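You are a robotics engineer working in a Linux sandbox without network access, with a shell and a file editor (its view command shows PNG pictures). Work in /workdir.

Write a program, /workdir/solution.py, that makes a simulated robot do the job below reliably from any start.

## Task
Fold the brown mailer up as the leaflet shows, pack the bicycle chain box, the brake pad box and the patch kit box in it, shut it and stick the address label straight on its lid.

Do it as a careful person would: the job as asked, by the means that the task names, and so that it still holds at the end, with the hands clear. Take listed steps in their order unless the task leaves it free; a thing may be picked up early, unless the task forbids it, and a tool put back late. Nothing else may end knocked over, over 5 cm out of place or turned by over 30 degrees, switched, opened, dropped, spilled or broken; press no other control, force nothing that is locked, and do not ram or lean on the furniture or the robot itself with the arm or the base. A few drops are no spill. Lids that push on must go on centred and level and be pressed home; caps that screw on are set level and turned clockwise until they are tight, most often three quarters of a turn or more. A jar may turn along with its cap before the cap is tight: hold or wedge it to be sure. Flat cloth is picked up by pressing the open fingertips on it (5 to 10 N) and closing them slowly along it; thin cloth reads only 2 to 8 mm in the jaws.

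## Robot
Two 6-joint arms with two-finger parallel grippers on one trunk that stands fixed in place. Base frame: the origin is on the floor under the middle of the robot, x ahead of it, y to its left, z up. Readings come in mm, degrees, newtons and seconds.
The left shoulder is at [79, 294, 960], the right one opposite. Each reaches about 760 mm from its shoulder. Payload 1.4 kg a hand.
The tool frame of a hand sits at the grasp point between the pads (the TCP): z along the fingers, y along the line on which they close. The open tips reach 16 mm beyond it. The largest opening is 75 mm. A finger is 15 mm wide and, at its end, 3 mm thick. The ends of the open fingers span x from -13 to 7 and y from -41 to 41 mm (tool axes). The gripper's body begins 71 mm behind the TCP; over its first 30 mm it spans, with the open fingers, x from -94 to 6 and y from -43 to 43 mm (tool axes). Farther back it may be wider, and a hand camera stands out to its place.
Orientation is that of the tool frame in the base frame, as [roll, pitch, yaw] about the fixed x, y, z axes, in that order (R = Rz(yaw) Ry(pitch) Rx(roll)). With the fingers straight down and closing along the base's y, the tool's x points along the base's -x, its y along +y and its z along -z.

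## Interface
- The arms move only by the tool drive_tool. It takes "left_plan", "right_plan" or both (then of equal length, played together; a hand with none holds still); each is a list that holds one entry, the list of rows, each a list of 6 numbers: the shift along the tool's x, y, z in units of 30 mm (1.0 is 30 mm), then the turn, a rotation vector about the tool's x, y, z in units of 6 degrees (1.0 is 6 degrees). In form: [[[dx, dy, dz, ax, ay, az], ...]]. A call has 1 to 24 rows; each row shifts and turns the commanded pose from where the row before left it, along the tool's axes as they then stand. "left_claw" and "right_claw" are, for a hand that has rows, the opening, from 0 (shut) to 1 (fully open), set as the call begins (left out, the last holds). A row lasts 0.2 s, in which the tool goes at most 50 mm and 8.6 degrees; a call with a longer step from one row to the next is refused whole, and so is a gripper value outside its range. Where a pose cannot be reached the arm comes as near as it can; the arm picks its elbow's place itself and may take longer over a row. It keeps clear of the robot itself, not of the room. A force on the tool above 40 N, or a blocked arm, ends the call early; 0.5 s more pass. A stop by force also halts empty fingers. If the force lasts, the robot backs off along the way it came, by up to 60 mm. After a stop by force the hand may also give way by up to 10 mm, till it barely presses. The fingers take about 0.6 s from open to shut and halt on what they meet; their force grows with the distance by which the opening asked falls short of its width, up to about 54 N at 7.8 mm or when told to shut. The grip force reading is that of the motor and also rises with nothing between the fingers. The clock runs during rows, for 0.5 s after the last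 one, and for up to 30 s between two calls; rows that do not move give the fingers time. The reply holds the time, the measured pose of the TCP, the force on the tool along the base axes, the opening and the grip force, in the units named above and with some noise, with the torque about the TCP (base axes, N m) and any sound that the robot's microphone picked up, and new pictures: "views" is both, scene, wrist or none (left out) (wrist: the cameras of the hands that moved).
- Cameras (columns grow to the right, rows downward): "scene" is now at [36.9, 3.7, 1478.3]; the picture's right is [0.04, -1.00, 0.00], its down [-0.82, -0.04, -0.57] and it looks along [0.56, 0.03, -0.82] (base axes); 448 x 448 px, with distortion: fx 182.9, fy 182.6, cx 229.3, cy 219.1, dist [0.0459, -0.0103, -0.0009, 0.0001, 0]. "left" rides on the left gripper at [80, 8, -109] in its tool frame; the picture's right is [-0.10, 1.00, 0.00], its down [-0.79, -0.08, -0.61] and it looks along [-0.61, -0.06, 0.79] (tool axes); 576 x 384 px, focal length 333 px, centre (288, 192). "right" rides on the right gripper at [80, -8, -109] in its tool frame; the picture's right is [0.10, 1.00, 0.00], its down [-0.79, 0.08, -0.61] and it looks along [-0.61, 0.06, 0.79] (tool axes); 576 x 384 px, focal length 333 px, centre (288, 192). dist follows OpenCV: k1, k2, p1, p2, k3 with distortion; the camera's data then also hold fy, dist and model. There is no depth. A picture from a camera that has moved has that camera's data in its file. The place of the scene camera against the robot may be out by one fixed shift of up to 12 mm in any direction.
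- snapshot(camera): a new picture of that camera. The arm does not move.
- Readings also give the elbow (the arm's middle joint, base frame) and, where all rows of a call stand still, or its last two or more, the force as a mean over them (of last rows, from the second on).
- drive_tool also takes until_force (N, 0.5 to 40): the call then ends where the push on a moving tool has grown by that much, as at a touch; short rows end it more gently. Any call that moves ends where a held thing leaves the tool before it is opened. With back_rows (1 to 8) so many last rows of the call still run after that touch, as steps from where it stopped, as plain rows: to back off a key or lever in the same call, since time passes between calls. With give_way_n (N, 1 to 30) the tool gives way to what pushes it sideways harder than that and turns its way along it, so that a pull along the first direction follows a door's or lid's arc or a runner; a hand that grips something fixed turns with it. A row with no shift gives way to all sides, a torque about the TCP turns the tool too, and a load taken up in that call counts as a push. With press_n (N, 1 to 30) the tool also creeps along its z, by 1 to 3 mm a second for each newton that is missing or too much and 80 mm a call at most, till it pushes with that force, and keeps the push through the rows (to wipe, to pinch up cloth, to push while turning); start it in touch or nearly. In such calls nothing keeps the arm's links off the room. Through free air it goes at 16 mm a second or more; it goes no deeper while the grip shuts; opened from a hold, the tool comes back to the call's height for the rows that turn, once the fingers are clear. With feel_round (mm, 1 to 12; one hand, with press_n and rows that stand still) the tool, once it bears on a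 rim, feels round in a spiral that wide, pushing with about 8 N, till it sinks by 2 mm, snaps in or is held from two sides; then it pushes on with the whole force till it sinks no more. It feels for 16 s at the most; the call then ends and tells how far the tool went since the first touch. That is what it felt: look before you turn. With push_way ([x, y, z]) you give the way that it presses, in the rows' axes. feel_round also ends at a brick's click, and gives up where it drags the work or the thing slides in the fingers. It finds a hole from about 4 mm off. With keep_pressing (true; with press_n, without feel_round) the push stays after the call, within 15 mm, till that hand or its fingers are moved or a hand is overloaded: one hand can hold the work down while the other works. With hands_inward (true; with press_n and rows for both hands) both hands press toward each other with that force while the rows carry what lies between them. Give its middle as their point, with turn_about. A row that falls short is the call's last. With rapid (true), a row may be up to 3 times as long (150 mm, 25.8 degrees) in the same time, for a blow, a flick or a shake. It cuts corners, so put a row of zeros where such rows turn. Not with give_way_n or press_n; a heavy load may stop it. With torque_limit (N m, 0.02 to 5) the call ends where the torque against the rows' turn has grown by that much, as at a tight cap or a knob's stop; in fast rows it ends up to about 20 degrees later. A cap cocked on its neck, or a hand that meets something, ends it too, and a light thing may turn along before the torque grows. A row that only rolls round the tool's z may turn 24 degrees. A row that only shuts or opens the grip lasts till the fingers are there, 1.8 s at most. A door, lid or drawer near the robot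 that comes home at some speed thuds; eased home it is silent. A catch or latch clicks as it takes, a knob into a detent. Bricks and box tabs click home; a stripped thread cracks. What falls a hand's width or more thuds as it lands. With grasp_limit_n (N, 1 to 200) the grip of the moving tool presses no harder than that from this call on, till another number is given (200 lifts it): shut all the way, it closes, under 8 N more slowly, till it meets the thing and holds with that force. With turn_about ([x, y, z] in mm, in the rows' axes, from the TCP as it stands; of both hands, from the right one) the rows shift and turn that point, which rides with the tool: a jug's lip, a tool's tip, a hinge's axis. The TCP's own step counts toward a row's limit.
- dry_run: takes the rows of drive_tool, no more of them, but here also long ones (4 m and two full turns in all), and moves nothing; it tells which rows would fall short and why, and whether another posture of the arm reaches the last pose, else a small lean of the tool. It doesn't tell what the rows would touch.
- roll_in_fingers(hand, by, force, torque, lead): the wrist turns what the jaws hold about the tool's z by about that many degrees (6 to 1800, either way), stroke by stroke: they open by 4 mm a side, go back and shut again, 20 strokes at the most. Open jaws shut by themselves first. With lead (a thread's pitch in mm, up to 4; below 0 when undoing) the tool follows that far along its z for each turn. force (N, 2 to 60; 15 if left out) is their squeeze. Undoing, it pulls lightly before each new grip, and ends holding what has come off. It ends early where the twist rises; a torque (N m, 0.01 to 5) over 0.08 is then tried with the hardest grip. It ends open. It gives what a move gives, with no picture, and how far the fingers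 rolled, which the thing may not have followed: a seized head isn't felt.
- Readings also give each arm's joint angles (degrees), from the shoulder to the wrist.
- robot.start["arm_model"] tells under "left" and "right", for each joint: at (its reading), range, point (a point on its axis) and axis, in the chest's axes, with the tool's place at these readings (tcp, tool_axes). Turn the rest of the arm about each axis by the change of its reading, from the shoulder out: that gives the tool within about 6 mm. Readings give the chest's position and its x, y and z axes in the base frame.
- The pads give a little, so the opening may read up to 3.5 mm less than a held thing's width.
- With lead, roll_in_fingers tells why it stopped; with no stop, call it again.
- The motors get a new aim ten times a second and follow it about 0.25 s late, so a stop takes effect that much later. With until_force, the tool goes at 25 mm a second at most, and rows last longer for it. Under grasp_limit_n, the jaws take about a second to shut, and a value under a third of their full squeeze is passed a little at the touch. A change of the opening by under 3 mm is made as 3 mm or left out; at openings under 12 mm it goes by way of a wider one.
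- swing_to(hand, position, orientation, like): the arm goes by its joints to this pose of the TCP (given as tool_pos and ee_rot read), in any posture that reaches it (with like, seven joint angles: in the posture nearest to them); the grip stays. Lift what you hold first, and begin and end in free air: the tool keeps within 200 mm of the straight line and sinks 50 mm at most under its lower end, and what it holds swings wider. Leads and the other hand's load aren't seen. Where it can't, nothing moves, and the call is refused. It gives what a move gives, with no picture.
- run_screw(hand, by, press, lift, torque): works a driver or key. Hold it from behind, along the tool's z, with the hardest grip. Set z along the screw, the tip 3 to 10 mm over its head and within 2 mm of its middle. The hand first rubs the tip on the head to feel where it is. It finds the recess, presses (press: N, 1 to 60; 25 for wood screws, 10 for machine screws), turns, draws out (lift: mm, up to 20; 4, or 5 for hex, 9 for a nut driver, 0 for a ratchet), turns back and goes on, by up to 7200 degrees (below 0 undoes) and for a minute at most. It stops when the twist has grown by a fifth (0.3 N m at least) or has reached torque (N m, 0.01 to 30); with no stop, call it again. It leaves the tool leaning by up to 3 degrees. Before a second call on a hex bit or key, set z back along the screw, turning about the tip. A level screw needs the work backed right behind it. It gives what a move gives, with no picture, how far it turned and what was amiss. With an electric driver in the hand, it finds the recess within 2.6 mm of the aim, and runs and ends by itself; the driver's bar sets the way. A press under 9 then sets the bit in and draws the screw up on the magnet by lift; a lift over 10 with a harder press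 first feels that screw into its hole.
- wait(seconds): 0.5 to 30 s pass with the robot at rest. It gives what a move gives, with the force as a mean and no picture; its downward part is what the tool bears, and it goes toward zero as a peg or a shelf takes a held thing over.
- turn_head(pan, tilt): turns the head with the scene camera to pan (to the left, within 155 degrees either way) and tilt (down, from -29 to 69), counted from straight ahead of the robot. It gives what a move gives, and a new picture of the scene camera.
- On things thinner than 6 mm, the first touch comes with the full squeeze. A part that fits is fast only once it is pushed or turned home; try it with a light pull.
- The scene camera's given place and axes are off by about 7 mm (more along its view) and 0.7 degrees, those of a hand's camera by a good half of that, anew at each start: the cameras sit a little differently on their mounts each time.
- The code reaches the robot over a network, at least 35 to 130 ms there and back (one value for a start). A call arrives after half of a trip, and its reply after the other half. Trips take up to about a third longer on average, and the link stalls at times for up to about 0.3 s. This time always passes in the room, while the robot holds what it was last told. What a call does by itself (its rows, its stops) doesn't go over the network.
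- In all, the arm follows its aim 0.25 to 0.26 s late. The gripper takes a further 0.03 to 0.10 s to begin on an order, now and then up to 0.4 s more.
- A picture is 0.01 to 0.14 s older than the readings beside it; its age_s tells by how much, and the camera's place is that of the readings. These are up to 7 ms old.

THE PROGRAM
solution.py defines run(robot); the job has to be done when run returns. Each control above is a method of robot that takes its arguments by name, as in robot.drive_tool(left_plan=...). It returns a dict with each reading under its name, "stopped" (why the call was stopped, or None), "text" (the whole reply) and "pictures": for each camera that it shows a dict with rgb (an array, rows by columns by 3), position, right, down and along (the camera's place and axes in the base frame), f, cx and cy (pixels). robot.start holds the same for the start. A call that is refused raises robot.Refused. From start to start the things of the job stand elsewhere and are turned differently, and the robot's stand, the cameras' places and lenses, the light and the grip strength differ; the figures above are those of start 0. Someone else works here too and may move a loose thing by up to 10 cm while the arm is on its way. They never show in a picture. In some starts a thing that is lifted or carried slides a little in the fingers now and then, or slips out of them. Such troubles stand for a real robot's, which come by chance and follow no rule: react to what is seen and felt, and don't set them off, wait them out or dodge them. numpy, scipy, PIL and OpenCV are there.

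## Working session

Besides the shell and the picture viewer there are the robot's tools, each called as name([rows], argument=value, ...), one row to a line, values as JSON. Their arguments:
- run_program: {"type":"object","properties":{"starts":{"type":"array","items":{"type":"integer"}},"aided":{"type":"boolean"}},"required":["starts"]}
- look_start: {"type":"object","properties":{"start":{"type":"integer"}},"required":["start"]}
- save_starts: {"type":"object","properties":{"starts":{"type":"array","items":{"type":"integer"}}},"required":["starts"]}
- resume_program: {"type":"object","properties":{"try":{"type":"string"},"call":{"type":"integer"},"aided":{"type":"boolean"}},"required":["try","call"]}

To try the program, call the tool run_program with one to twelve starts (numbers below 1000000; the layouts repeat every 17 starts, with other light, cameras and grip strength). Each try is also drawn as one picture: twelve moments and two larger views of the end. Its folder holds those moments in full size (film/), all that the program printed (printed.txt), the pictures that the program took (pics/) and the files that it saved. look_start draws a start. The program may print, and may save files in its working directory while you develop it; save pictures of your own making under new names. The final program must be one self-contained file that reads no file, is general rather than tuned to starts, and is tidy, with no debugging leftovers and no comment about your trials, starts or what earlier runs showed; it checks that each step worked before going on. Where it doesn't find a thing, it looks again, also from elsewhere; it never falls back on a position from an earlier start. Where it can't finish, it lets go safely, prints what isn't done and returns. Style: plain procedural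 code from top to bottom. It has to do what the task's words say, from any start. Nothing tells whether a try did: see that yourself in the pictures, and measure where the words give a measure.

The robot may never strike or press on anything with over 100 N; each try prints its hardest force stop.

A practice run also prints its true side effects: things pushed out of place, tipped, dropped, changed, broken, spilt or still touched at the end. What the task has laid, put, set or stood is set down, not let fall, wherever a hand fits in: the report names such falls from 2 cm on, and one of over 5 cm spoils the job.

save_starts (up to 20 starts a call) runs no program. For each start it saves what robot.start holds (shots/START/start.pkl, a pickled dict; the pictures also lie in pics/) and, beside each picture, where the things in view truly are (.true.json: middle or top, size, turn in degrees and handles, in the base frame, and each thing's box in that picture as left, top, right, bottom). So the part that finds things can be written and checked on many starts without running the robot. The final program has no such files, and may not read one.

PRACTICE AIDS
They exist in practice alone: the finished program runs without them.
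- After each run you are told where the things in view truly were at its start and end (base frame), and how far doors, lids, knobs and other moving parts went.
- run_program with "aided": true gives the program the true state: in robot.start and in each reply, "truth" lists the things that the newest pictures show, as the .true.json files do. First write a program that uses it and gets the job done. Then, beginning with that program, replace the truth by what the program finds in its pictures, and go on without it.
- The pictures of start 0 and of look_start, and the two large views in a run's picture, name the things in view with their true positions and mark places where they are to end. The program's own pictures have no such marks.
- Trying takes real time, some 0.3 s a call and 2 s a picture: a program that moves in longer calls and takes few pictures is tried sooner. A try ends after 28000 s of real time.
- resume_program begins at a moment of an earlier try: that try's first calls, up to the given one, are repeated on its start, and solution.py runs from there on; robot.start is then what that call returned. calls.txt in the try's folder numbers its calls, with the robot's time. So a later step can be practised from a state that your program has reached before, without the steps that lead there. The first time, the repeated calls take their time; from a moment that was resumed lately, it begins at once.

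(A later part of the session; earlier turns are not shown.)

```bash
cd /workdir; cat final/i_label.py; echo ------; cat dev/x1.py
```

```text
#: The label. Its near edge lies between the jaws, and it may hang down from them
LID_TOP = 55.5
ROCKING = ((10, 3, 0), (14, 3, 0), (18, 3, 0), (21, 3.5, 0), (24, 4, 1), (26, 4.5, 2), (26, 5, 3), (26, 5.5, 4), (26, 6, 5.5))
def at_label(place, height, pitch, ahead=0.):
    """The jaws above and below the near edge of a label that lies at this place, the fingers pitched down."""
    flat = rot_z(place[2]); fingers = flat@[0, cos(pitch), -sin(pitch)]; R = np.array([flat[:, 0], cross(fingers, flat[:, 0]), fingers]).T
    return with_tip(np.array([place[0], place[1], height])+(ahead-19)*flat[:, 1], R)
def label_goal(): return np.array([*spot('right', (20, 1.5, 0))[:2], S['place'][2]])
def rock_loose(hand):
    """Rocks the pinched label from side to side under a light pull, up and back. Returns whether the hand has come away with it.

    The dispenser may rock along, so the label is free only if it also follows a level pull."""
    tip = tip_of(hand); R = pose_of(hand)[1]; ahead = unit(cross(Z, R[:, 0]))
    def follows(roll, up, back):
        aim = pushing(hand, with_tip(tip, turn(ahead*roll)@R), up*Z-back*ahead); go(hand, aim, step=5, twist=4, rest=2, claw=0, grasp_limit_n=200)
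        asked = aim[0]+aim[1]@TIP-tip; come = (tip_of(hand)-tip)@unit(asked); LOG('@@rock', hand, roll, come, norm(asked))
        return come > max(13, .55*norm(asked))
    for roll, up, back in ROCKING:
        for side in (1, -1):
            if follows(side*roll, up, back) and follows(0, 4.5, 0): return True
    go(hand, with_tip(tip, R), step=5, twist=4, rest=2)
    return False
def take_label():
    """Pinches the label where it juts from its dispenser and takes it off."""
    hand = 'right'; place = look_at(hand, 'label'); blocks = room_blocks()+mailer_blocks()
    def room(pitch): return min(min(reach(hand, pose), distance_to(blocks, *beads(hand, pose, 34))/2) for pose in (at_label(place, LABEL_HEIGHT, pitch, ahead) for ahead in (0, -35)))
    pitch = max((28, 34, 40, 46, 52), key=lambda pitch: min(room(pitch), 6)); ready = at_label(place, LABEL_HEIGHT, pitch, -35); pose = at_label(place, LABEL_HEIGHT, pitch); LOG('pitch', pitch, room(pitch))
    travel(hand, moved(ready, 25*Z), 36); go(hand, ready); settle(hand, ready); LOG('@ready', hand); go(hand, moved(pose, sag(hand)), step=10, rest=1); settle(hand, pose)
    grip(hand, 0, 6, grasp_limit_n=20); LOG('@pinched', hand)
    if rock_loose(hand): S['label'] = 'in the hand'; go(hand, moved(ready, 45*Z), moved(ready, 65*Z), step=10); LOG('@taken', hand)
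    else: grip(hand, 36, 3); go(hand, ready, step=10)
    park(hand)
def watch_lid(yaw, height):
    """Brings the left camera over the lid and makes sure that the mailer has stayed in its place. The label, at this height, hides a part of it."""
    travel('left', viewpoint('left', spot('right', (20, 0, 80)), yaw, 15, 0, 265), 75); view = view_of(shoot('left')); place = S['place']
    rim = rectangle((100, 70))[0]@rot_z(place[2]).T+label_goal()*[1, 1, 0]; hidden = hull(project(view, np.vstack([rim+z*Z for z in (TABLE+LID_TOP, height)])))
    paint(view['free'], hidden, 0); paint(view['card'], hidden, 0); share = refine(view)
    if share < .62: read_mailer([view], {})
    require(share > .36 and norm((S['place']-place)[:2]) < 10, 'the mailer is not where it was seen')
def fit_label(pivot, hangs):
    """Measures the label over the lid with the left camera, trying these angles by which it may hang down from the pivot.

    Returns the share of its outline found, the place that it would have if it were level, and the angle."""
    view = view_of(shoot('left')); fits = []
    def contrast(inner, outer): return ((sample(view['shade'], inner)-sample(view['shade'], outer))/.3+(sample(view['brown'], outer)-sample(view['brown'], inner))/.2).clip(-1, 1)
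    for hang in hangs:
        T = turn(way('right', X)*hang); level = dict(view, R=T@view['R'], eye=pivot+T@(view['eye']-pivot))
        place, share = fit_block(level, label_goal(), LABEL_SIZE, pivot[2], contrast); place[2] = S['place'][2]+wrap(place[2]-S['place'][2], 180); fits.append((share, *place, hang))
    fits = np.array(fits); weights = np.exp((fits[:, 0]-fits[:, 0].max())/.02); mean = weights@fits/weights.sum(); LOG('label', fits[:, 0].max(), mean[1:4]-label_goal(), mean[4])
    return fits[:, 0].max(), mean[1:4], mean[4]
def see_label(pivot, hangs, otherwise):
    """The label's place and the angle by which it hangs. If it is not seen from any side, it counts as being otherwise."""
    for yaw in (108, 122, 95):
        watch_lid(yaw, pivot[2]); share, place, hang = fit_label(pivot, hangs)
        if share > .58: return place, hang
    where = S['label']; S['label'] = otherwise; require(False, 'the label is not '+where)
def square_label():
    """Holds the label over its place on the lid and turns it until it is straight. Returns the angle by which it hangs."""
    hand = 'right'; pose = at_label(label_goal(), TABLE+LID_TOP+38, 28); travel('left', moved(PARK['left'], 20*X+70*Y)); travel(hand, moved(pose, 20*Z), 0)
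    for _ in range(5):
        go(hand, moved(pose, sag(hand)), step=10, rest=1); settle(hand, pose); seen, hang = see_label(tip_of(hand), np.arange(-20, 46, 5), 'on its dispenser'); goal = label_goal()
        if abs(goal[2]-seen[2]) < 1 and norm((goal-seen)[:2]) < 3: break
        p, R = pose_of(hand); T = rot_z(.72*(goal[2]-seen[2])); pose = (goal*[1, 1, 0]+T@(p-seen*[1, 1, 0]), T@R)
    require(abs(goal[2]-seen[2]) < 3 and norm((goal-seen)[:2]) < 9, 'the label could not be held straight')
    return hang
def lay_label():
    """Lowers the label, far edge first. The left hand presses it on while the right one slips out from under it."""
    hand = 'right'; hang = square_label(); aim = aim_of(hand); onward = way(hand, Y); floor = TABLE+LID_TOP-tip_of(hand)[2]-.4*sag(hand)[2]
    go(hand, *[moved(aim, 49*(1-cos(a))*onward+(floor+49*sin(a))*Z) for a in np.linspace(max(hang, 7), 7, 4)], step=4, rest=1); LOG('@laid', hand)
    press('left', np.array([-12, 15, LID_TOP]), leaning('left', 60, 35, 0), 12); S['label'] = 'on the lid'; relax(hand); grip(hand, 8, 3); pose = moved(pose_of(hand), 2*Z)
    track(hand, *[moved(pose, -back*onward) for back in (8, 16, 24, 30)], step=4, rest=1, limit=6); LOG('@slipped', hand)
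    go(hand, moved(aim_of(hand), 50*Z)); park(hand); release('left', 30)
def label_on_lid(): return see_label(spot('right', LID_TOP*Z), [0], 'in the hand')[0]
def smooth_label():
    """Strokes the label down, line by line from its middle outward, while the left hand holds the lid."""
    hand = 'right'; R = leaning(hand, 0, 30, 0); place = label_on_lid(); middle = np.array([place[0], place[1], TABLE+LID_TOP])
    def on_label(x, y, z=0.): return with_tip(middle+rot_z(place[2])@[x+3, y, z], R)
    def stroking(x, y, pull): return pushing(hand, on_label(x, y), rot_z(place[2])@[pull, 0, -5])
    press('left', np.array([55, 0, LID_TOP]), leaning('left', 0, 35, 0), 14); travel(hand, on_label(-39, 0, 30), 0); go(hand, on_label(-39, 0, 14)); settle(hand, on_label(-39, 0, 14)); offset = sag(hand)
    for y in (0, -12, 12, -24, 24):
        go(hand, moved(on_label(-39, y, 12), offset), step=20, rest=1)
        go(hand, moved(on_label(-39, y), offset), stroking(-39, y, 0), stroking(-39, y, 2), stroking(39, y, 2), stroking(39, y, 1), on_label(39, y), moved(on_label(39, y, 12), offset), step=8); LOG('@@smoothed', hand)
    park(hand); release('left', 30); S['askew'] = abs(label_on_lid()[2]-S['place'][2]); S['label'] = 'stuck on'; park('left')
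------
DEPTH = 16
def at_label(place, height, pitch, ahead=0.):
    flat = rot_z(place[2]); fingers = flat@[0, cos(pitch), -sin(pitch)]; R = np.array([flat[:, 0], cross(fingers, flat[:, 0]), fingers]).T
    return with_tip(np.array([place[0], place[1], height])+(ahead-DEPTH)*flat[:, 1], R)
real_grip = grip
def grip(hand, claw, rows=2, **o): real_grip(hand, claw, rows, **({'grasp_limit_n': 200} if o else {}))
def rock_loose(hand):
    tip = tip_of(hand); R = pose_of(hand)[1]; ahead = unit(cross(Z, R[:, 0])); side = cross(ahead, Z); F = np.array([side, ahead, Z])
    def follows(twist, up):
        aim = pushing(hand, with_tip(tip, turn(4*twist*ahead)@R), up*(Z-.35*ahead)-2.5*twist*side, TIP, twist*ahead); go(hand, aim, step=8, twist=4, rest=2)
        asked = aim[0]+aim[1]@TIP-tip; come = (tip_of(hand)-tip)@unit(asked); r = S['read']; S['robot'].snapshot(camera=hand); T = D['truth']
        print(D['calls'], 'rock', twist, up, 'ask', (F@asked).round().astype(int), 'tip', (F@(tip_of(hand)-tip)).round().astype(int), 'turn', (F@turn_of(pose_of(hand)[1]@R.T)).round().astype(int), 'F', (-F@r[hand+'_wrist_force']).round().astype(int), 'M', (-100*F@r[hand+'_ft_torque']).round().astype(int), 'w%.1f g%d' % (width_of(hand), r[hand+'_gripper_force']), 'fd', T.get('label feeder', {}).get('tilt'), 'lb', T['address label'].get('tilt'), file=D['out'], flush=True)
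        return come > max(13, .55*norm(asked))
    for twist, up in ((.4, 3), (.6, 4), (.75, 5), (.9, 5.5), (1.05, 6), (1.2, 6.5), (1.35, 7)):
        for s in (1, -1):
            if follows(s*twist, up) and follows(0, 4): return True
    go(hand, with_tip(tip, R), step=5, twist=4, rest=2)
    return False
def main(robot):
    begin(robot); prepare(); take_label(); S['robot'].snapshot(camera='right'); LOG('label at', D['truth']['address label']['centre'])
```

```bash
cd /workdir; cat final/g_boxes.py
```

```text
#: The three boxes. Each has a place in the mailer, the hand's lean there, and the leans along the box with which it may be taken for that
STOWAGE = {'bicycle chain box': ((0, 12, 18), (90, 12, 15), (12, 6, 18)), 'brake pad box': ((-27, 4, 32), (0, 0, 40), (40, 44)), 'patch kit box': ((27, 4, 32), (0, 0, 40), (40, 44))}
ANY_LEAN = (0, 10, 20, 30, 40)
def footprint(name, place): return block(place, BOXES[name][1])[1]+rectangle(BOXES[name][1], 5)[0]@rot_z(place[2]).T
def grasp_for(hand, name, place, leans, blocks):
    """The roomiest pose with the jaws across a box, and its lean; None if there is none."""
    width = BOXES[name][1][1]+24; best = (3, None)
    for lean in leans:
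        for yaw in (place[2], place[2]+180):
            pose = with_tip(np.array([place[0], place[1], TABLE+9]), rot_z(yaw)@rot_y(-lean)@DOWN); room = min(reach(hand, pose), reach(hand, moved(pose, 50*Z)), 10)
            if room > best[0]: room = min(room, distance_to(blocks, *beads(hand, moved(pose, 6*Z), width))-3)-lean/100
            if room > best[0]: best = (room, (pose, lean))
    return best[1]
def holds(hand, name): return abs(width_of(hand)-BOXES[name][1][1]+1.5) < 4
def pick(hand, name, pose):
    length, width, height = BOXES[name][1]
    travel(hand, moved(pose, 45*Z), width+24); view = view_of(shoot(hand)); seen, share = fit_block(view, S['things'][name], BOXES[name][1], TABLE, box_contrast(view, BOXES[name][0]), True); LOG('look at', name, seen, share)
    require(share > .5, 'the '+name+' is not where it was seen')
    pose = moved(pose, (seen-S['things'][name])*[1, 1, 0]); keep_thing(name, seen); go(hand, moved(pose, 25*Z)); settle(hand, moved(pose, 25*Z))
    go(hand, moved(pose, sag(hand)), step=10, rest=1); grip(hand, 0, 6, grasp_limit_n=14); LOG('picked', name, width_of(hand), pose_of(hand)[0]-pose[0])
    require(holds(hand, name), 'the '+name+' is not between the fingers')
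    outline = footprint(name, S['things'].pop(name)); S['load'][hand] = (np.vstack([outline-Z*height/2, outline+Z*height/2])-pose[0])@pose[1]; S['carried'][hand] = name
    go(hand, moved(pose, 35*Z), step=12)
def open_hand(hand, claw):
    relax(hand); grip(hand, claw, 3); S['load'][hand] = np.zeros((0, 3)); S['carried'].pop(hand, None)
def set_down(hand, name, place, pose):
    travel(hand, moved(pose, 35*Z)); require(holds(hand, name), 'the '+name+' slipped out')
    go(hand, moved(pose, 18*Z)); settle(hand, moved(pose, 18*Z)); go(hand, moved(pose, sag(hand)*[1, 1, .5]-2*Z), step=8, rest=1)
    open_hand(hand, BOXES[name][1][1]+24); keep_thing(name, place); go(hand, moved(pose, 50*Z))
def put_away(hand):
    """Sets the box in the hand down on a free part of the table."""
    name = S['carried'][hand]; lean = math.degrees(math.acos(-pose_of(hand)[1][2, 2])); S['things'][name] = np.array([420, 300*SIDE[hand], 0.])
    goal = free_place(hand, name, lean, [spot(hand, 0*Z)]); S['things'].pop(name)
    if goal: set_down(hand, name, *goal)
def pull(hand, name):
    """Draws a box that is too far to grasp toward the shoulder with a fingertip on its top."""
    place = S['things'][name]; toward = unit([80-place[0], 300*SIDE[hand]-place[1], 0]); top = np.array([*place[:2], TABLE+BOXES[name][1][2]])
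    options = [with_tip(top, rot_z(atan(-toward[1], -toward[0]))@rot_y(-lean)@DOWN, TIP_EDGE) for lean in (28, 36, 44, 52)]; pose = max(options, key=lambda pose: min(6, reach(hand, moved(pose, 30*Z))))
    room = dispenser_blocks()+box_blocks(name)+mailer_blocks(); ways = [length*rot_z(aside)@toward for length in (90, 60, 35) for aside in (0, 25, -25, 50, -50)]
    shift = max(ways, key=lambda shift: min(12, distance_to(room, footprint(name, place+shift)-Z*8))); end = moved(pose, shift)
    travel(hand, moved(pose, 30*Z), 0); go(hand, moved(pose, 12*Z)); settle(hand, moved(pose, 12*Z))
    go(hand, pose, pushing(hand, pose, -6*Z), *[pushing(hand, moved(pose, shift*share), 3.5*unit(shift)-6*Z) for share in (.1, 1)], pushing(hand, end, -6*Z), end, moved(end, 50*Z), step=8)
    keep_thing(name, place+shift)
def free_place(hand, name, lean, keep_out):
    """A free place to set a box down with this lean: if possible one from which it can be taken for packing."""
    front, right, left = S['table']; blocks = surroundings(name); now = S['things'][name]
    places = [np.array([x, y*SIDE[hand], yaw]) for x in np.arange(front+50, 680, 20) for y in np.arange(100, 520, 20) for yaw in (0, 30, -30, 60, -60, 90) if right+55 < y*SIDE[hand] < left-55]
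    places.sort(key=lambda place: norm((place-now)[:2])+.5*abs(place[2]))
    def free(place):
        outline = footprint(name, place)
        return outline[:, 0].min() > front+8 and distance_to([block(place, BOXES[name][1])], keep_out) > 20 and distance_to(blocks[1:], outline-8*Z) > 22
    for leans in (STOWAGE[name][2], (lean,)):
        for place in filter(free, places):
            grasp = grasp_for(hand, name, place, (lean,), blocks)
            if grasp and grasp_for(hand, name, place, leans, fixed_blocks()+box_blocks(name)+S['open mailer']): return place, grasp[0]
    return None
def shift_box(hand, name, keep_out):
    """Moves a box to a better place, or at least nearer."""
    for leans in (ANY_LEAN[:2], ANY_LEAN[2:3], ANY_LEAN[3:]):
        grasp = grasp_for(hand, name, S['things'][name], leans, surroundings(name)); goal = grasp and free_place(hand, name, grasp[1], keep_out)
        if goal:
            LOG('shift', name, S['things'][name], grasp[1], goal[0]); pick(hand, name, grasp[0]); set_down(hand, name, *goal)
            return
    LOG('pull', name, S['things'][name]); pull(hand, name)
def work_area():
    """Points on the parts of the table that the mailer and the fingertips pass over from now on."""
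    stages = S['stages']; flat = blank(); lying = EDGE_POINT[abs(EDGE_POINT[:, 1]) < 110]
    places = [S['place'], stages['flat'], stages['stood'], stages['over'], stages['work']] if flat else [S['place'], stages['work']]
    fingers = grid(np.arange(-300, 301, 20.), np.arange(-90, 51, 20.), 0).reshape(-1, 3); patches = [(stages['work'], fingers)]+[(stages['flat'], grid([-210, -185, -160, -140], [85, 110, 130], 0).reshape(-1, 3))]*flat
    for a, b in zip(places, places[1:]):
        change = np.array([*(b-a)[:2], wrap(b[2]-a[2])])
        patches += [(a+change*share, (EDGE_POINT if b is stages['flat'] else lying)[::3]) for share in np.linspace(0, 1, 2+int(abs(change[2])/10+norm(change[:2])/40))]
    return np.vstack([[*place[:2], TABLE+9]+points@rot_z(place[2]).T for place, points in patches])
def in_the_way(): return [name for name in BOXES if name in S['things'] and distance_to([block(S['things'][name], BOXES[name][1])], work_area()) < 2]
def clear_away(name):
    hand = nearer_hand(S['things'][name]); look_at(hand, name)
    if name in in_the_way(): shift_box(hand, name, work_area())
    park(hand)
def overhang(hand, name):
    """Looks into the mailer. Returns how far a box juts over its walls or into the wings' way, as a shift in the room; None if it is not there."""
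    channel, size = BOXES[name]; top = CARD+size[2]+20*(STOWAGE[name][0][2] > 25); points = grid(np.arange(-130, 131, 2.), np.arange(-90, 91, 2.), top)
    travel(hand, viewpoint(hand, spot('right', STOWAGE[name][0]), 10, 0, 0, 300), 0); shot = shoot(hand); read_mailer([view_of(shot)], {}); view = view_of(shot)
    coloured = sample(tint(view, channel)*view['open'], project(view, spot('right', 0*Z)+points@axes_for('right').T)) > .6
    points = points[cv2.erode(coloured.astype(np.uint8), np.ones((2, 2))) > 0]
    if (abs(points[:, :2]) < [80, 48]).all(1).sum() < 40: return None
    low, high = np.percentile(points, (1, 99), axis=0); LOG('extent', name, len(points), low[:2], high[:2]); inside = np.array([66, 51, 99])
    return way('right', (high-inside).clip(0)+(low+inside).clip(None, 0))
def stow(hand, name):
    """Lowers a box into the mailer. Where it comes to lean on a wall, it is taken again and moved off that wall."""
    point, lean, _ = STOWAGE[name]; back = 10 if point[2] < 25 else 6; width = BOXES[name][1][1]
    def above(forward, z): return put(hand, (-SIDE[hand]*point[0], point[1]+forward, z), leaning(hand, *lean))
    def leave(): LOG('@down', hand); open_hand(hand, width+7); go(hand, backed(aim_of(hand), 25), above(-back-10, 100), step=12)
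    for attempts_left in (1, 0):
        travel(hand, above(-45, 105)); go(hand, above(-back, 82)); settle(hand, above(-back, 82)); offset = sag(hand)
        require(holds(hand, name), 'the '+name+' slipped out')
        if sighted(hand):
            go(hand, moved(above(-back/2, (point[2]+82)/2), offset*[1, 1, .5]), moved(above(0, point[2]), offset*[1, 1, .3]), step=8, rest=1)
            if got(hand)[2] < point[2]+13: break
        LOG('@kept', hand); go(hand, moved(above(-back, 82), offset), above(-45, 115), step=12); require(attempts_left, 'the '+name+' did not go down into the mailer')
        park(hand); look(hands=(OTHER[hand],))
    leave()
    for _ in range(3):
        jut = overhang(hand, name)
        if jut is None or norm(jut) < 1: return jut is not None
        travel(hand, above(-back-10, 100), width+12); go(hand, above(-back, 82)); settle(hand, above(-back, 82)); pose = above(0, point[2]+9)
        go(hand, pose, step=8, rest=1); grip(hand, 0, 6, grasp_limit_n=10); go(hand, moved(pose, -jut-9*unit(jut)), step=5, rest=2); leave()
    return True
def pack(name):
    bring_to(S['stages']['work'], 25, 7)
    if name not in S['things']:
        if overhang('left', name) is not None: return S['packed'].append(name)
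        find_things([name])
    hand = nearer_hand(S['things'][name]); place = look_at(hand, name); grasp = grasp_for(hand, name, place, STOWAGE[name][2], surroundings(name))
    if grasp is None:
        shift_box(hand, name, [spot(hand, 0*Z)]); park(hand)
        return
    pick(hand, name, grasp[0])
    if stow(hand, name): S['packed'].append(name)
    park(hand); look()
```

```bash
cd /workdir; cat final/c_motion.py
```

```text
#: What the program knows, kept in S. A hand's errors are six joint offsets, a turn and a shift of its camera, and a shift of its arm
S = {}
BOXES = {'bicycle chain box': (2, (95, 45, 20)), 'brake pad box': (0, (70, 42, 18)), 'patch kit box': (1, (75, 38, 20))}
LABEL_SIZE = (85, 60, 0)
LABEL_HEIGHT = 825.5
PARK = {hand: (np.array([230, 300.*SIDE[hand], 960]), rot_z(-30*SIDE[hand])@DOWN) for hand in HANDS}
def require(condition, trouble):
    if not condition: raise RuntimeError(trouble)
def reach(hand, pose):
    """How many degrees a pose leaves to the nearest joint limit, the arm's stretch counted alike; negative if out of reach."""
    q, slack = solve(hand, pose); q = q-S['error'][hand][:6]
    return min(*(q-JOINT_LOW), *(JOINT_HIGH-q), slack/1.5)
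def read_pose(hand): return np.array(S['read'][hand+'_tool_pos'], float), Rotation.from_euler('xyz', S['read'][hand+'_ee_rot'], degrees=True).as_matrix()
def width_of(hand): return S['read'][hand+'_width']
def truly(hand, pose, error=None):
    """Where the hand truly is when it reads this pose."""
    error = S['error'][hand] if error is None else error
    return moved(forward(hand, inverse(hand, pose)+error[:6]), error[12:])
def reading_for(hand, pose):
    """The command that takes the hand to this pose, or as near as its joints allow."""
    error = S['error'][hand]; require(reach(hand, pose) > -20, 'the '+hand+' arm cannot reach there')
    return forward(hand, np.clip(inverse(hand, moved(pose, -error[12:]))-error[:6], JOINT_LOW+.5, JOINT_HIGH-.5))
def pose_of(hand): return truly(hand, read_pose(hand))
def aim_of(hand): return truly(hand, S['command'][hand])
def tip_of(hand, tip=TIP):
    p, R = pose_of(hand)
    return p+R@tip
def with_tip(point, R, tip=TIP): return point-R@tip, R
#: Moving
def note(reply): S['read'] = reply; S['clicks'] += 'click' in reply['text']
def drive(commands, claw=None, **options):
    """Sends the hands through lists of commanded poses, one for each row."""
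    count = max(len(poses) for poses in commands.values()); commands = {hand: (poses+poses[-1:]*count)[:count] for hand, poses in commands.items()}
    for first in range(0, count, 24):
        call = dict(options)
        for hand, poses in commands.items():
            poses = [S['command'][hand]]+poses[first:first+24]
            call[hand+'_plan'] = [[np.r_[R.T@(b-a)/30, turn_of(R.T@T)/6].tolist() for (a, R), (b, T) in zip(poses, poses[1:])]]
            if claw is not None and first == 0: call[hand+'_claw'] = float(np.clip(claw/75, 0, 1))
        holding = {hand: read_pose(hand) for hand in S['held']}; note(S['robot'].drive_tool(**call))
        if S['read']['stopped']: return carry_on({hand: poses[first:] for hand, poses in commands.items()}, holding)
        short = {hand: float(mm) for hand, mm in re.findall(r'(left|right) hand out of reach.*?short by ([\d.]+) mm', S['read']['text'])}; S['astray'].update(short)
        S['command'].update({hand: poses[first:first+24][-1] for hand, poses in commands.items()})
        require(max(short.values(), default=0) < 8, 'an arm fell short of its pose')
def carry_on(commands, holding):
    """A stop takes both commands back to where the hands are. Where card has only slid from open jaws, the holder presses again and the move is finished."""
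    stopped = S['read']['stopped']; wanted = S['command']; S['command'] = {hand: read_pose(hand) for hand in HANDS}
    require('held thing' in stopped and not S['carried'], 'the arm was stopped: '+stopped)
    for hand, pose in holding.items():
        q = inverse(hand, pose); bend = inverse(hand, wanted[hand])-q
        go(hand, *[truly(hand, forward(hand, q+share*bend+(1-share)*JOINT_STICTION*np.tanh(bend/.2))) for share in (0, .15, .5, 1)], step=8)
    row = re.search(r'row (\d+)', stopped); row = int(row[1])-1 if row else -1
    drive({hand: rows_through(hand, [truly(hand, pose) for pose in poses[row:]], 10, 5) for hand, poses in commands.items()})
def rows_through(hand, poses, step, twist):
    rows = []; last = aim_of(hand)
    for pose in poses:
        count = math.ceil(max(norm(pose[0]-last[0])/step, norm(turn_of(last[1].T@pose[1]))/twist, 1e-6))
        rows += [reading_for(hand, between(last, pose, (i+1)/count)) for i in range(count)]; last = pose
    return rows
def go(hand, *poses, step=25., twist=7., rest=0, claw=None, **options):
    """Moves in straight lines through the poses; claw is the opening in mm."""
    rows = rows_through(hand, poses, step, twist)
    drive({hand: rows+rows[-1:]*rest}, claw, **options)
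def grip(hand, claw, rows=2, **options): drive({hand: [S['command'][hand]]*rows}, claw, **options)
def pause(seconds): note(S['robot'].wait(seconds=seconds))
def settle(hand, pose):
    """Corrects the command until the soft arm rests at the pose."""
    for _ in range(3):
        p, R = pose_of(hand); aim = aim_of(hand)
        if norm(pose[0]-p) < .8: return
        require(norm(aim[0]-p) < 40, 'something is in the way of the '+hand+' arm')
        go(hand, (aim[0]+pose[0]-p, pose[1]@R.T@aim[1]))
def sag(hand): return aim_of(hand)[0]-pose_of(hand)[0]
def pushing(hand, pose, force, tip=TIP, torque=0*Z):
    """The aim that makes the tip, resting at this pose, push with this force and twist with this torque (N m)."""
    q = inverse(hand, pose); _, points, axes = chain(hand, q)
    bend = np.degrees((axes*(np.cross((pose[0]+pose[1]@tip-points)/1000, force)+torque)).sum(1)/JOINT_STIFFNESS)
    return forward(hand, q+bend+JOINT_STICTION*np.tanh(bend/.2))
def lag(hand): return inverse(hand, S['command'][hand])-inverse(hand, read_pose(hand))
def track(hand, *poses, limit=16., **options):
    """Follows the poses one by one, leading each by the lag that the load causes, up to about limit newtons."""
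    most = np.array([4, 6, 5, 16, 14, 8])
    for pose in poses:
        share = min(1, limit/(norm(S['read'][hand+'_wrist_force'])+1e-9))
        go(hand, forward(hand, inverse(hand, pose)+np.clip(lag(hand)*share, -most, most)), **options)
def arrive(hand, pose, within=1.2, tries=5, **options):
    """Pushes on until the tip has reached the pose."""
    for _ in range(tries):
        if norm(tip_of(hand)-pose[0]-pose[1]@TIP) < within: return
        track(hand, pose, rest=1, **options)
def ease(hand, *poses, **options):
    """Goes through the poses while the lead fades."""
    lead = lag(hand)
    go(hand, *[forward(hand, inverse(hand, pose)+lead*(1-(i+1)/len(poses))) for i, pose in enumerate(poses)], **options)
def relax(hand):
    """Takes the command back to where the hand is, so that it does not jump when it lets go."""
    go(hand, pose_of(hand), step=10, rest=1)
def withdraw(hand, distance): go(hand, backed(aim_of(hand), distance))
#: Keeping clear of things. A block is a rotation, a middle and half its size
def block(place, size, base=TABLE, offset=0.):
    R = rot_z(place[2])
    return R, np.array([place[0], place[1], base+size[2]/2])+offset*R[:, 1], np.array(size)/2
BODY = [block((0, 0, 0), (160, 160, 1500), 0), block((0, 0, 0), (334, 872, 856), 0), block((60, 290, 0), (128, 76, 986), 0), block((60, -290, 0), (128, 76, 986), 0)]
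def mailer_blocks():
    return [(R, R@(outline.max(0)+outline.min(0))/2+t, np.ptp(outline, axis=0)/2+Z*CARD/2) for R, t, outline in zip(*panel_poses(S['place'], S['angles']), OUTLINES)]
def room_blocks():
    """The table, what stands behind and beside it, and the robot's own body."""
    front, right, left = S['table']
    return [block((front+350, (left+right)/2, 0), (700, 950, 100), TABLE-100), block((front+580, (left+right)/2, 0), (200, 950, 400)), block((600, left+170, 0), (1200, 300, 130)), block((600, left+250, 0), (1200, 300, 450)), *BODY]
def dispenser_blocks():
    if 'label' not in S['things']: return []
    return [block(S['things']['label'], (124, 122, 77), offset=53), block(S['things']['label'], (85, 60, 4), LABEL_HEIGHT-2)]
def fixed_blocks(): return room_blocks()+dispenser_blocks()
def box_blocks(but=None): return [block(place, BOXES[name][1]) for name, place in S['things'].items() if name in BOXES and name != but]
def surroundings(but=None): return fixed_blocks()+box_blocks(but)+(mailer_blocks() if S['place'] is not None else [])
def beads(hand, pose, width):
    """The arm from above its elbow, and what it carries, as points and their radii."""
    *parts, (upper_arm, radius) = arm_parts(hand, pose, width); parts += [(upper_arm[:4], radius), (pose[0]+S['load'][hand]@pose[1].T, 0)]
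    return np.vstack([points for points, radius in parts]), np.concatenate([[radius]*len(points) for points, radius in parts])
def other_arm(hand): return beads(OTHER[hand], pose_of(OTHER[hand]), width_of(OTHER[hand]))
def distance_to(blocks, points, radii=0):
    R, middle, half = map(np.array, zip(*blocks)); beyond = abs((points-middle[:, None])@R)-half[:, None]
    return (np.linalg.norm(beyond.clip(0), axis=2)+beyond.max(2).clip(None, 0)-radii).min()
def gap_between(a, b):
    """The room between two sets of beads, with a margin round the arms' links."""
    (points, radii), (others, other_radii) = a, b
    return (cdist(points, others)-(radii+13*(radii > 30))[:, None]-(other_radii+13*(other_radii > 30))).min()
def joint_path(hand, a, b, step, twist):
    """The poses after a on the way to b, with all joints turning evenly."""
    coarse = [forward(hand, a+(b-a)*share) for share in np.linspace(0, 1, 7)]
    count = math.ceil(6*max(max(norm(q[0]-p[0])/step, norm(turn_of(p[1].T@q[1]))/twist, 1e-3) for p, q in zip(coarse, coarse[1:])))
    return [forward(hand, a+(b-a)*(i+1)/count) for i in range(count)]
def route(hand, goal, width):
    """Joint angles to pass on the way to the goal, chosen to keep clear of everything known."""
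    blocks = surroundings(); other = other_arm(hand)
    def cost(a, b):
        arms = [beads(hand, pose, width) for pose in joint_path(hand, a, b, 22, 9)]
        room = np.array([min(distance_to(blocks, *arm), gap_between(arm, other)+4) for arm in arms])
        return (1+np.exp((14-room.clip(-25))/4)).sum(), room.min()
    start = aim_of(hand); ends = [inverse(hand, start), inverse(hand, goal)]
    if cost(*ends)[1] > 18: return ends
    out = np.array([-50, 60*SIDE[hand], 50]); middle = between(start, goal, .5)
    near = [via for pose in (start, goal) for via in (backed(pose, 60), moved(pose, 70*Z), moved(pose, out))]+[moved(middle, 110*Z), moved(middle, 2*out), PARK[hand]]
    far = [moved(pose, out*scale) for pose in (start, goal) for scale in ((0, 0, 3), (0, 2, 1), (2.5, 3, 1.5))]
    for vias in (near, near+far):
        nodes = ends+[inverse(hand, via) for via in vias if reach(hand, via) > 2]; costs = np.zeros((len(nodes), len(nodes)))
        for i, j in zip(*np.triu_indices(len(nodes), 1)): costs[i, j] = cost(nodes[i], nodes[j])[0]+2
        before = shortest_path(costs, directed=False, indices=1, return_predecessors=True)[1]; path = [0]
        while path[-1] != 1: path.append(before[path[-1]])
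        least = min(cost(nodes[i], nodes[j])[1] for i, j in zip(path, path[1:]))
        if least > 4: break
    LOG('route', hand, path, least)
    return [nodes[i] for i in path]
def travel(hand, goal, claw=None):
    """Moves through free air to the goal. The opening is set on the way or, where there is no room for that, at the goal."""
    early = claw is not None and distance_to(surroundings(), *beads(hand, aim_of(hand), claw)) > 25
    nodes = route(hand, goal, claw if early else width_of(hand)); rows = []
    for a, b in zip(nodes, nodes[1:]):
        rows += [reading_for(hand, pose) for pose in joint_path(hand, a, b, 36, 7.5)]; rows.append(rows[-1])
    if early: drive({hand: rows}, claw, grasp_limit_n=200)
    else: drive({hand: rows})
    if claw is not None and abs(claw-width_of(hand)) > 1.5: grip(hand, claw, 3, grasp_limit_n=200)
def set_command(hand, pose):
    """Gives the robot a command outright, for when its own may have strayed from the one that the program knows."""
    p, R = pose; LOG('resync', hand, sag(hand))
    note(S['robot'].swing_to(hand=hand, position=p.tolist(), orientation=Rotation.from_matrix(R).as_euler('xyz', degrees=True).tolist(), like=S['read'][hand+'_joint angles']))
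    S['command'][hand] = pose; S['astray'].discard(hand)
def park(*hands):
    """Moves the hands out of the way."""
    for hand in hands:
        if norm(aim_of(hand)[0]-PARK[hand][0]) > 8: travel(hand, PARK[hand])
        if hand in S['astray'] or norm(sag(hand)) > 14 or norm(turn_of(pose_of(hand)[1].T@aim_of(hand)[1])) > 4: set_command(hand, S['command'][hand])
#: Poses in the mailer's frame, mirrored for the hand
def axes_for(hand, place=None): return rot_z((S['place'] if place is None else place)[2])*[-SIDE[hand], 1, 1]
def way(hand, v): return axes_for(hand)@np.asarray(v, float)
def spot(hand, point): return np.array([*S['place'][:2], TABLE])+way(hand, point)
def put(hand, point, R, tip=TIP): return with_tip(spot(hand, point), R, tip)
def got(hand, tip=TIP): return (tip_of(hand, tip)-spot(hand, 0*Z))@axes_for(hand)
def facing(hand, fingers, camera):
    """The orientation with the fingers along one direction and the camera on the side of another."""
    z = unit(way(hand, fingers)); y = unit(cross(z, way(hand, camera)))
    return np.array([cross(y, z), y, z]).T
def leaning(hand, yaw, out=0., near=0.):
    """Fingers down, the camera to the front (yaw 0) or outward (yaw 90); then the hand leans outward and to the front."""
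    lean = turn([near, out, 0])
    return facing(hand, lean@-Z, lean@[sin(yaw), -cos(yaw), 0])
def finger(hand, R, width, side):
    """The tip, in the tool's frame, of the finger that lies on this side."""
    return TIP+Y*np.sign(R[:, 1]@way(hand, side))*(width/2+1.7)
def nose(hand, R, ahead):
    """The part of the shut fingertips that is foremost in this direction."""
    return TIP+[7, 3, 0]*np.tanh(3*way(hand, ahead)@R)
```

```bash
cd /workdir; cat final/j_main.py; cat mk.sh; W=190 sh seg.sh 106_start720 690 768
```

```text
#: The job
def choose_stages():
    """Chooses the places at which the mailer is worked on, within both arms' reach and clear of what stands round it."""
    blocks = fixed_blocks()[1:]; place = S['place']
    def lying(place): return min(18, distance_to(blocks, [*place[:2], TABLE]+EDGE_POINT@rot_z(place[2]).T))
    def working(place):
        S['place'] = place; poses = [(hand, pose) for hand in HANDS for pose in (forking(hand, 215, 14, 47, 40), behind_ear(hand, 'back', 80, -24, 55), behind_ear(hand, 'back', 80, 60, 36))]
        return min(16, *[distance_to(blocks, *beads(hand, pose, 40)) for hand, pose in poses])
    flat = max(np.array([(372, y, -90.) for y in (42, 50, 58)]), key=lying); work = max(np.array([(410, y, -91.) for y in (76, 86, 66, 96, 56, 46, 36)]), key=working)
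    S['stages'] = {'flat': flat, 'stood': np.array([385, 50, -67.]), 'over': np.array([412, 70, -68.]), 'work': work}; S['place'] = place; LOG('stages', flat, work)
    S['open mailer'] = [block(work, (186, 108, 58)), block(work, (290, 110, 220), offset=90)]
def next_step():
    """The first thing that is still to do, as its description, a function and its arguments; None when all is done."""
    angles = S['angles']; unlocked = [hand for hand in HANDS[::-1] if hand not in S['locked']]
    for name in in_the_way() if unlocked else []: return 'moving the '+name+' aside', clear_away, name
    if blank(): return 'raising the front and back walls', raise_walls
    if len(unlocked) == 2 and all(len(open_ears(hand)) == 2 for hand in HANDS):
        if angles['back'] < 68: return 'folding the back wall', fold_back
        if angles['front'] < 70: return 'folding the front wall', fold_front
    for hand in unlocked:
        if open_ears(hand): return 'folding the '+hand+' ears', fold_ears, hand
    for hand in unlocked: return 'folding the '+hand+' side wall', fold_side, hand
    for name in BOXES:
        if name not in S['packed']: return 'packing the '+name, pack, name
    if 25 < lid_lean() < 60: return 'opening the lid again', open_lid
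    if lid_lean() < 60:
        for hand in HANDS[::-1]:
            if angles[hand+' wing'] < 80: return 'folding the '+hand+' wing', fold_wing, hand
        if angles['tuck'] < 38: return 'bending the tuck flap', bend_tuck
    if not S['shut']: return 'shutting the lid', shut_lid
    return {'on its dispenser': ('taking the label', take_label), 'in the hand': ('laying the label on', lay_label), 'on the lid': ('smoothing the label', smooth_label)}.get(S['label'])
def let_go(hands=HANDS):
    """Frees both hands from whatever they touch, the one that holds the mailer down last, and moves them out of the way."""
    for hand in sorted(hands, key=lambda hand: hand in S['held']):
        if hand in S['astray']:
            with suppress(S['robot'].Refused): set_command(hand, read_pose(hand))
        if norm(pose_of(hand)[0]-PARK[hand][0]) > 30 and tip_of(hand)[2] < TABLE+200:
            if hand in S['carried'] and holds(hand, S['carried'][hand]): put_away(hand)
            open_hand(hand, min(75, width_of(hand)+14*(width_of(hand) > 1))); away = backed(aim_of(hand), 50)
            if reach(hand, away) > 0: go(hand, away, step=12)
        S['load'][hand] = np.zeros((0, 3)); S['carried'].pop(hand, None)
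    S['held'].clear(); park(*sorted(hands, key=lambda hand: gap_between(beads(hand, PARK[hand], 75), other_arm(hand)) < 25))
def recover():
    """Lets go and measures the mailer anew."""
    for attempts_left in (3, 2, 1, 0):
        try:
            let_go(HANDS[::1 if attempts_left % 2 else -1]); look()
            return
        except Exception as trouble:
            LOG('TROUBLE', 'recovering', trouble); require(attempts_left, str(trouble))
def prepare():
    park(*HANDS)
    for attempts_left, tilt in ((2, 58), (1, 52), (0, 62)):
        S['read'] = S['robot'].turn_head(pan=0, tilt=tilt); find_mailer()
        if calibrate(): break
        require(attempts_left, 'the cameras could not be calibrated on the blank'); forget_errors()
    find_things([*BOXES, 'label']); look_at('right', 'label'); park('right'); choose_stages()
def work(last=None):
    tries = {}
    while step := next_step():
        what, action, *arguments = step; tries[what] = tries.get(what, 0)+1; LOG('STEP', what)
        if last and what.startswith(last): return
        require(tries[what] <= D.get('tries', 6)+3*what.startswith(('moving', 'packing')), what+' did not succeed')
        try: action(*arguments)
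        except Exception as trouble:
            print('Trouble while '+what+':', trouble); LOG('TROUBLE', trouble); recover()
def unfinished():
    left = ['the mailer is not folded up']*(len(S['locked']) < 2)+['the '+name+' is not packed' for name in BOXES if name not in S['packed']]
    return left+['the lid is not shut']*(not S['shut'])+['the label is not stuck on']*(S['label'] != 'stuck on')+['the label is not straight']*int(S['askew'] > 5)
def run(robot):
    begin(robot)
    try:
        prepare(); work()
    except Exception as trouble:
        print('Stopping:', trouble); LOG('GAVE UP', trouble)
    try: let_go()
    except Exception as trouble:
        print('The hands could not be moved clear:', trouble)
    print('Not done: '+'; '.join(unfinished()) if unfinished() else 'The mailer is packed, shut and labelled.')
cd /workdir; cat final/[a-z]_*.py "$@" dev/hooks.py > solution.py; python3 -m py_compile solution.py
== 106_start720
690 extent brake pad box 193 [-26 -28] [-2 38.2] 
697 look 0.96 at [387 75 -93] fw=89 bw=89 lfe=90 lbe=90 low=89 lwt=87 liw=91 rfe=89 rbe=90 row=89 rwt=87 riw=91
697 STEP packing the patch kit box 
699 look at patch kit box [443.5 -281.2 -0.8] 0.68 
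701 look at patch kit box [441.5 -279.9 -0.9] 0.81 
705 picked patch kit box 37.4 [0.4 -0.4 -0.8] 
713 @down r [27 5 34] [1 1 -0] w37 
718 extent patch kit box 214 [-126 -76] [46 46] 
726 @down r [91 29 41] [2 -0 -2] w37 
731 extent patch kit box 210 [56 -31.8] [78 42] 
739 @down r [7 3 42] [-1 -0 -1] w0 
744 extent patch kit box 157 [60 -28.9] [78 42] 
751 @down r [6 3 42] [-1 -0 -1] w0 
763 look 0.97 at [411 33 -91] fw=89 bw=89 lfe=90 lbe=90 llw=-3 low=89 lwt=87 liw=91 rfe=89 rbe=90 row=89 rwt=87 riw=91
763 STEP folding the right wing 
765 @@gain l [50 -51 75] [-0 -1 -1] w30 0.43 0.00 
```

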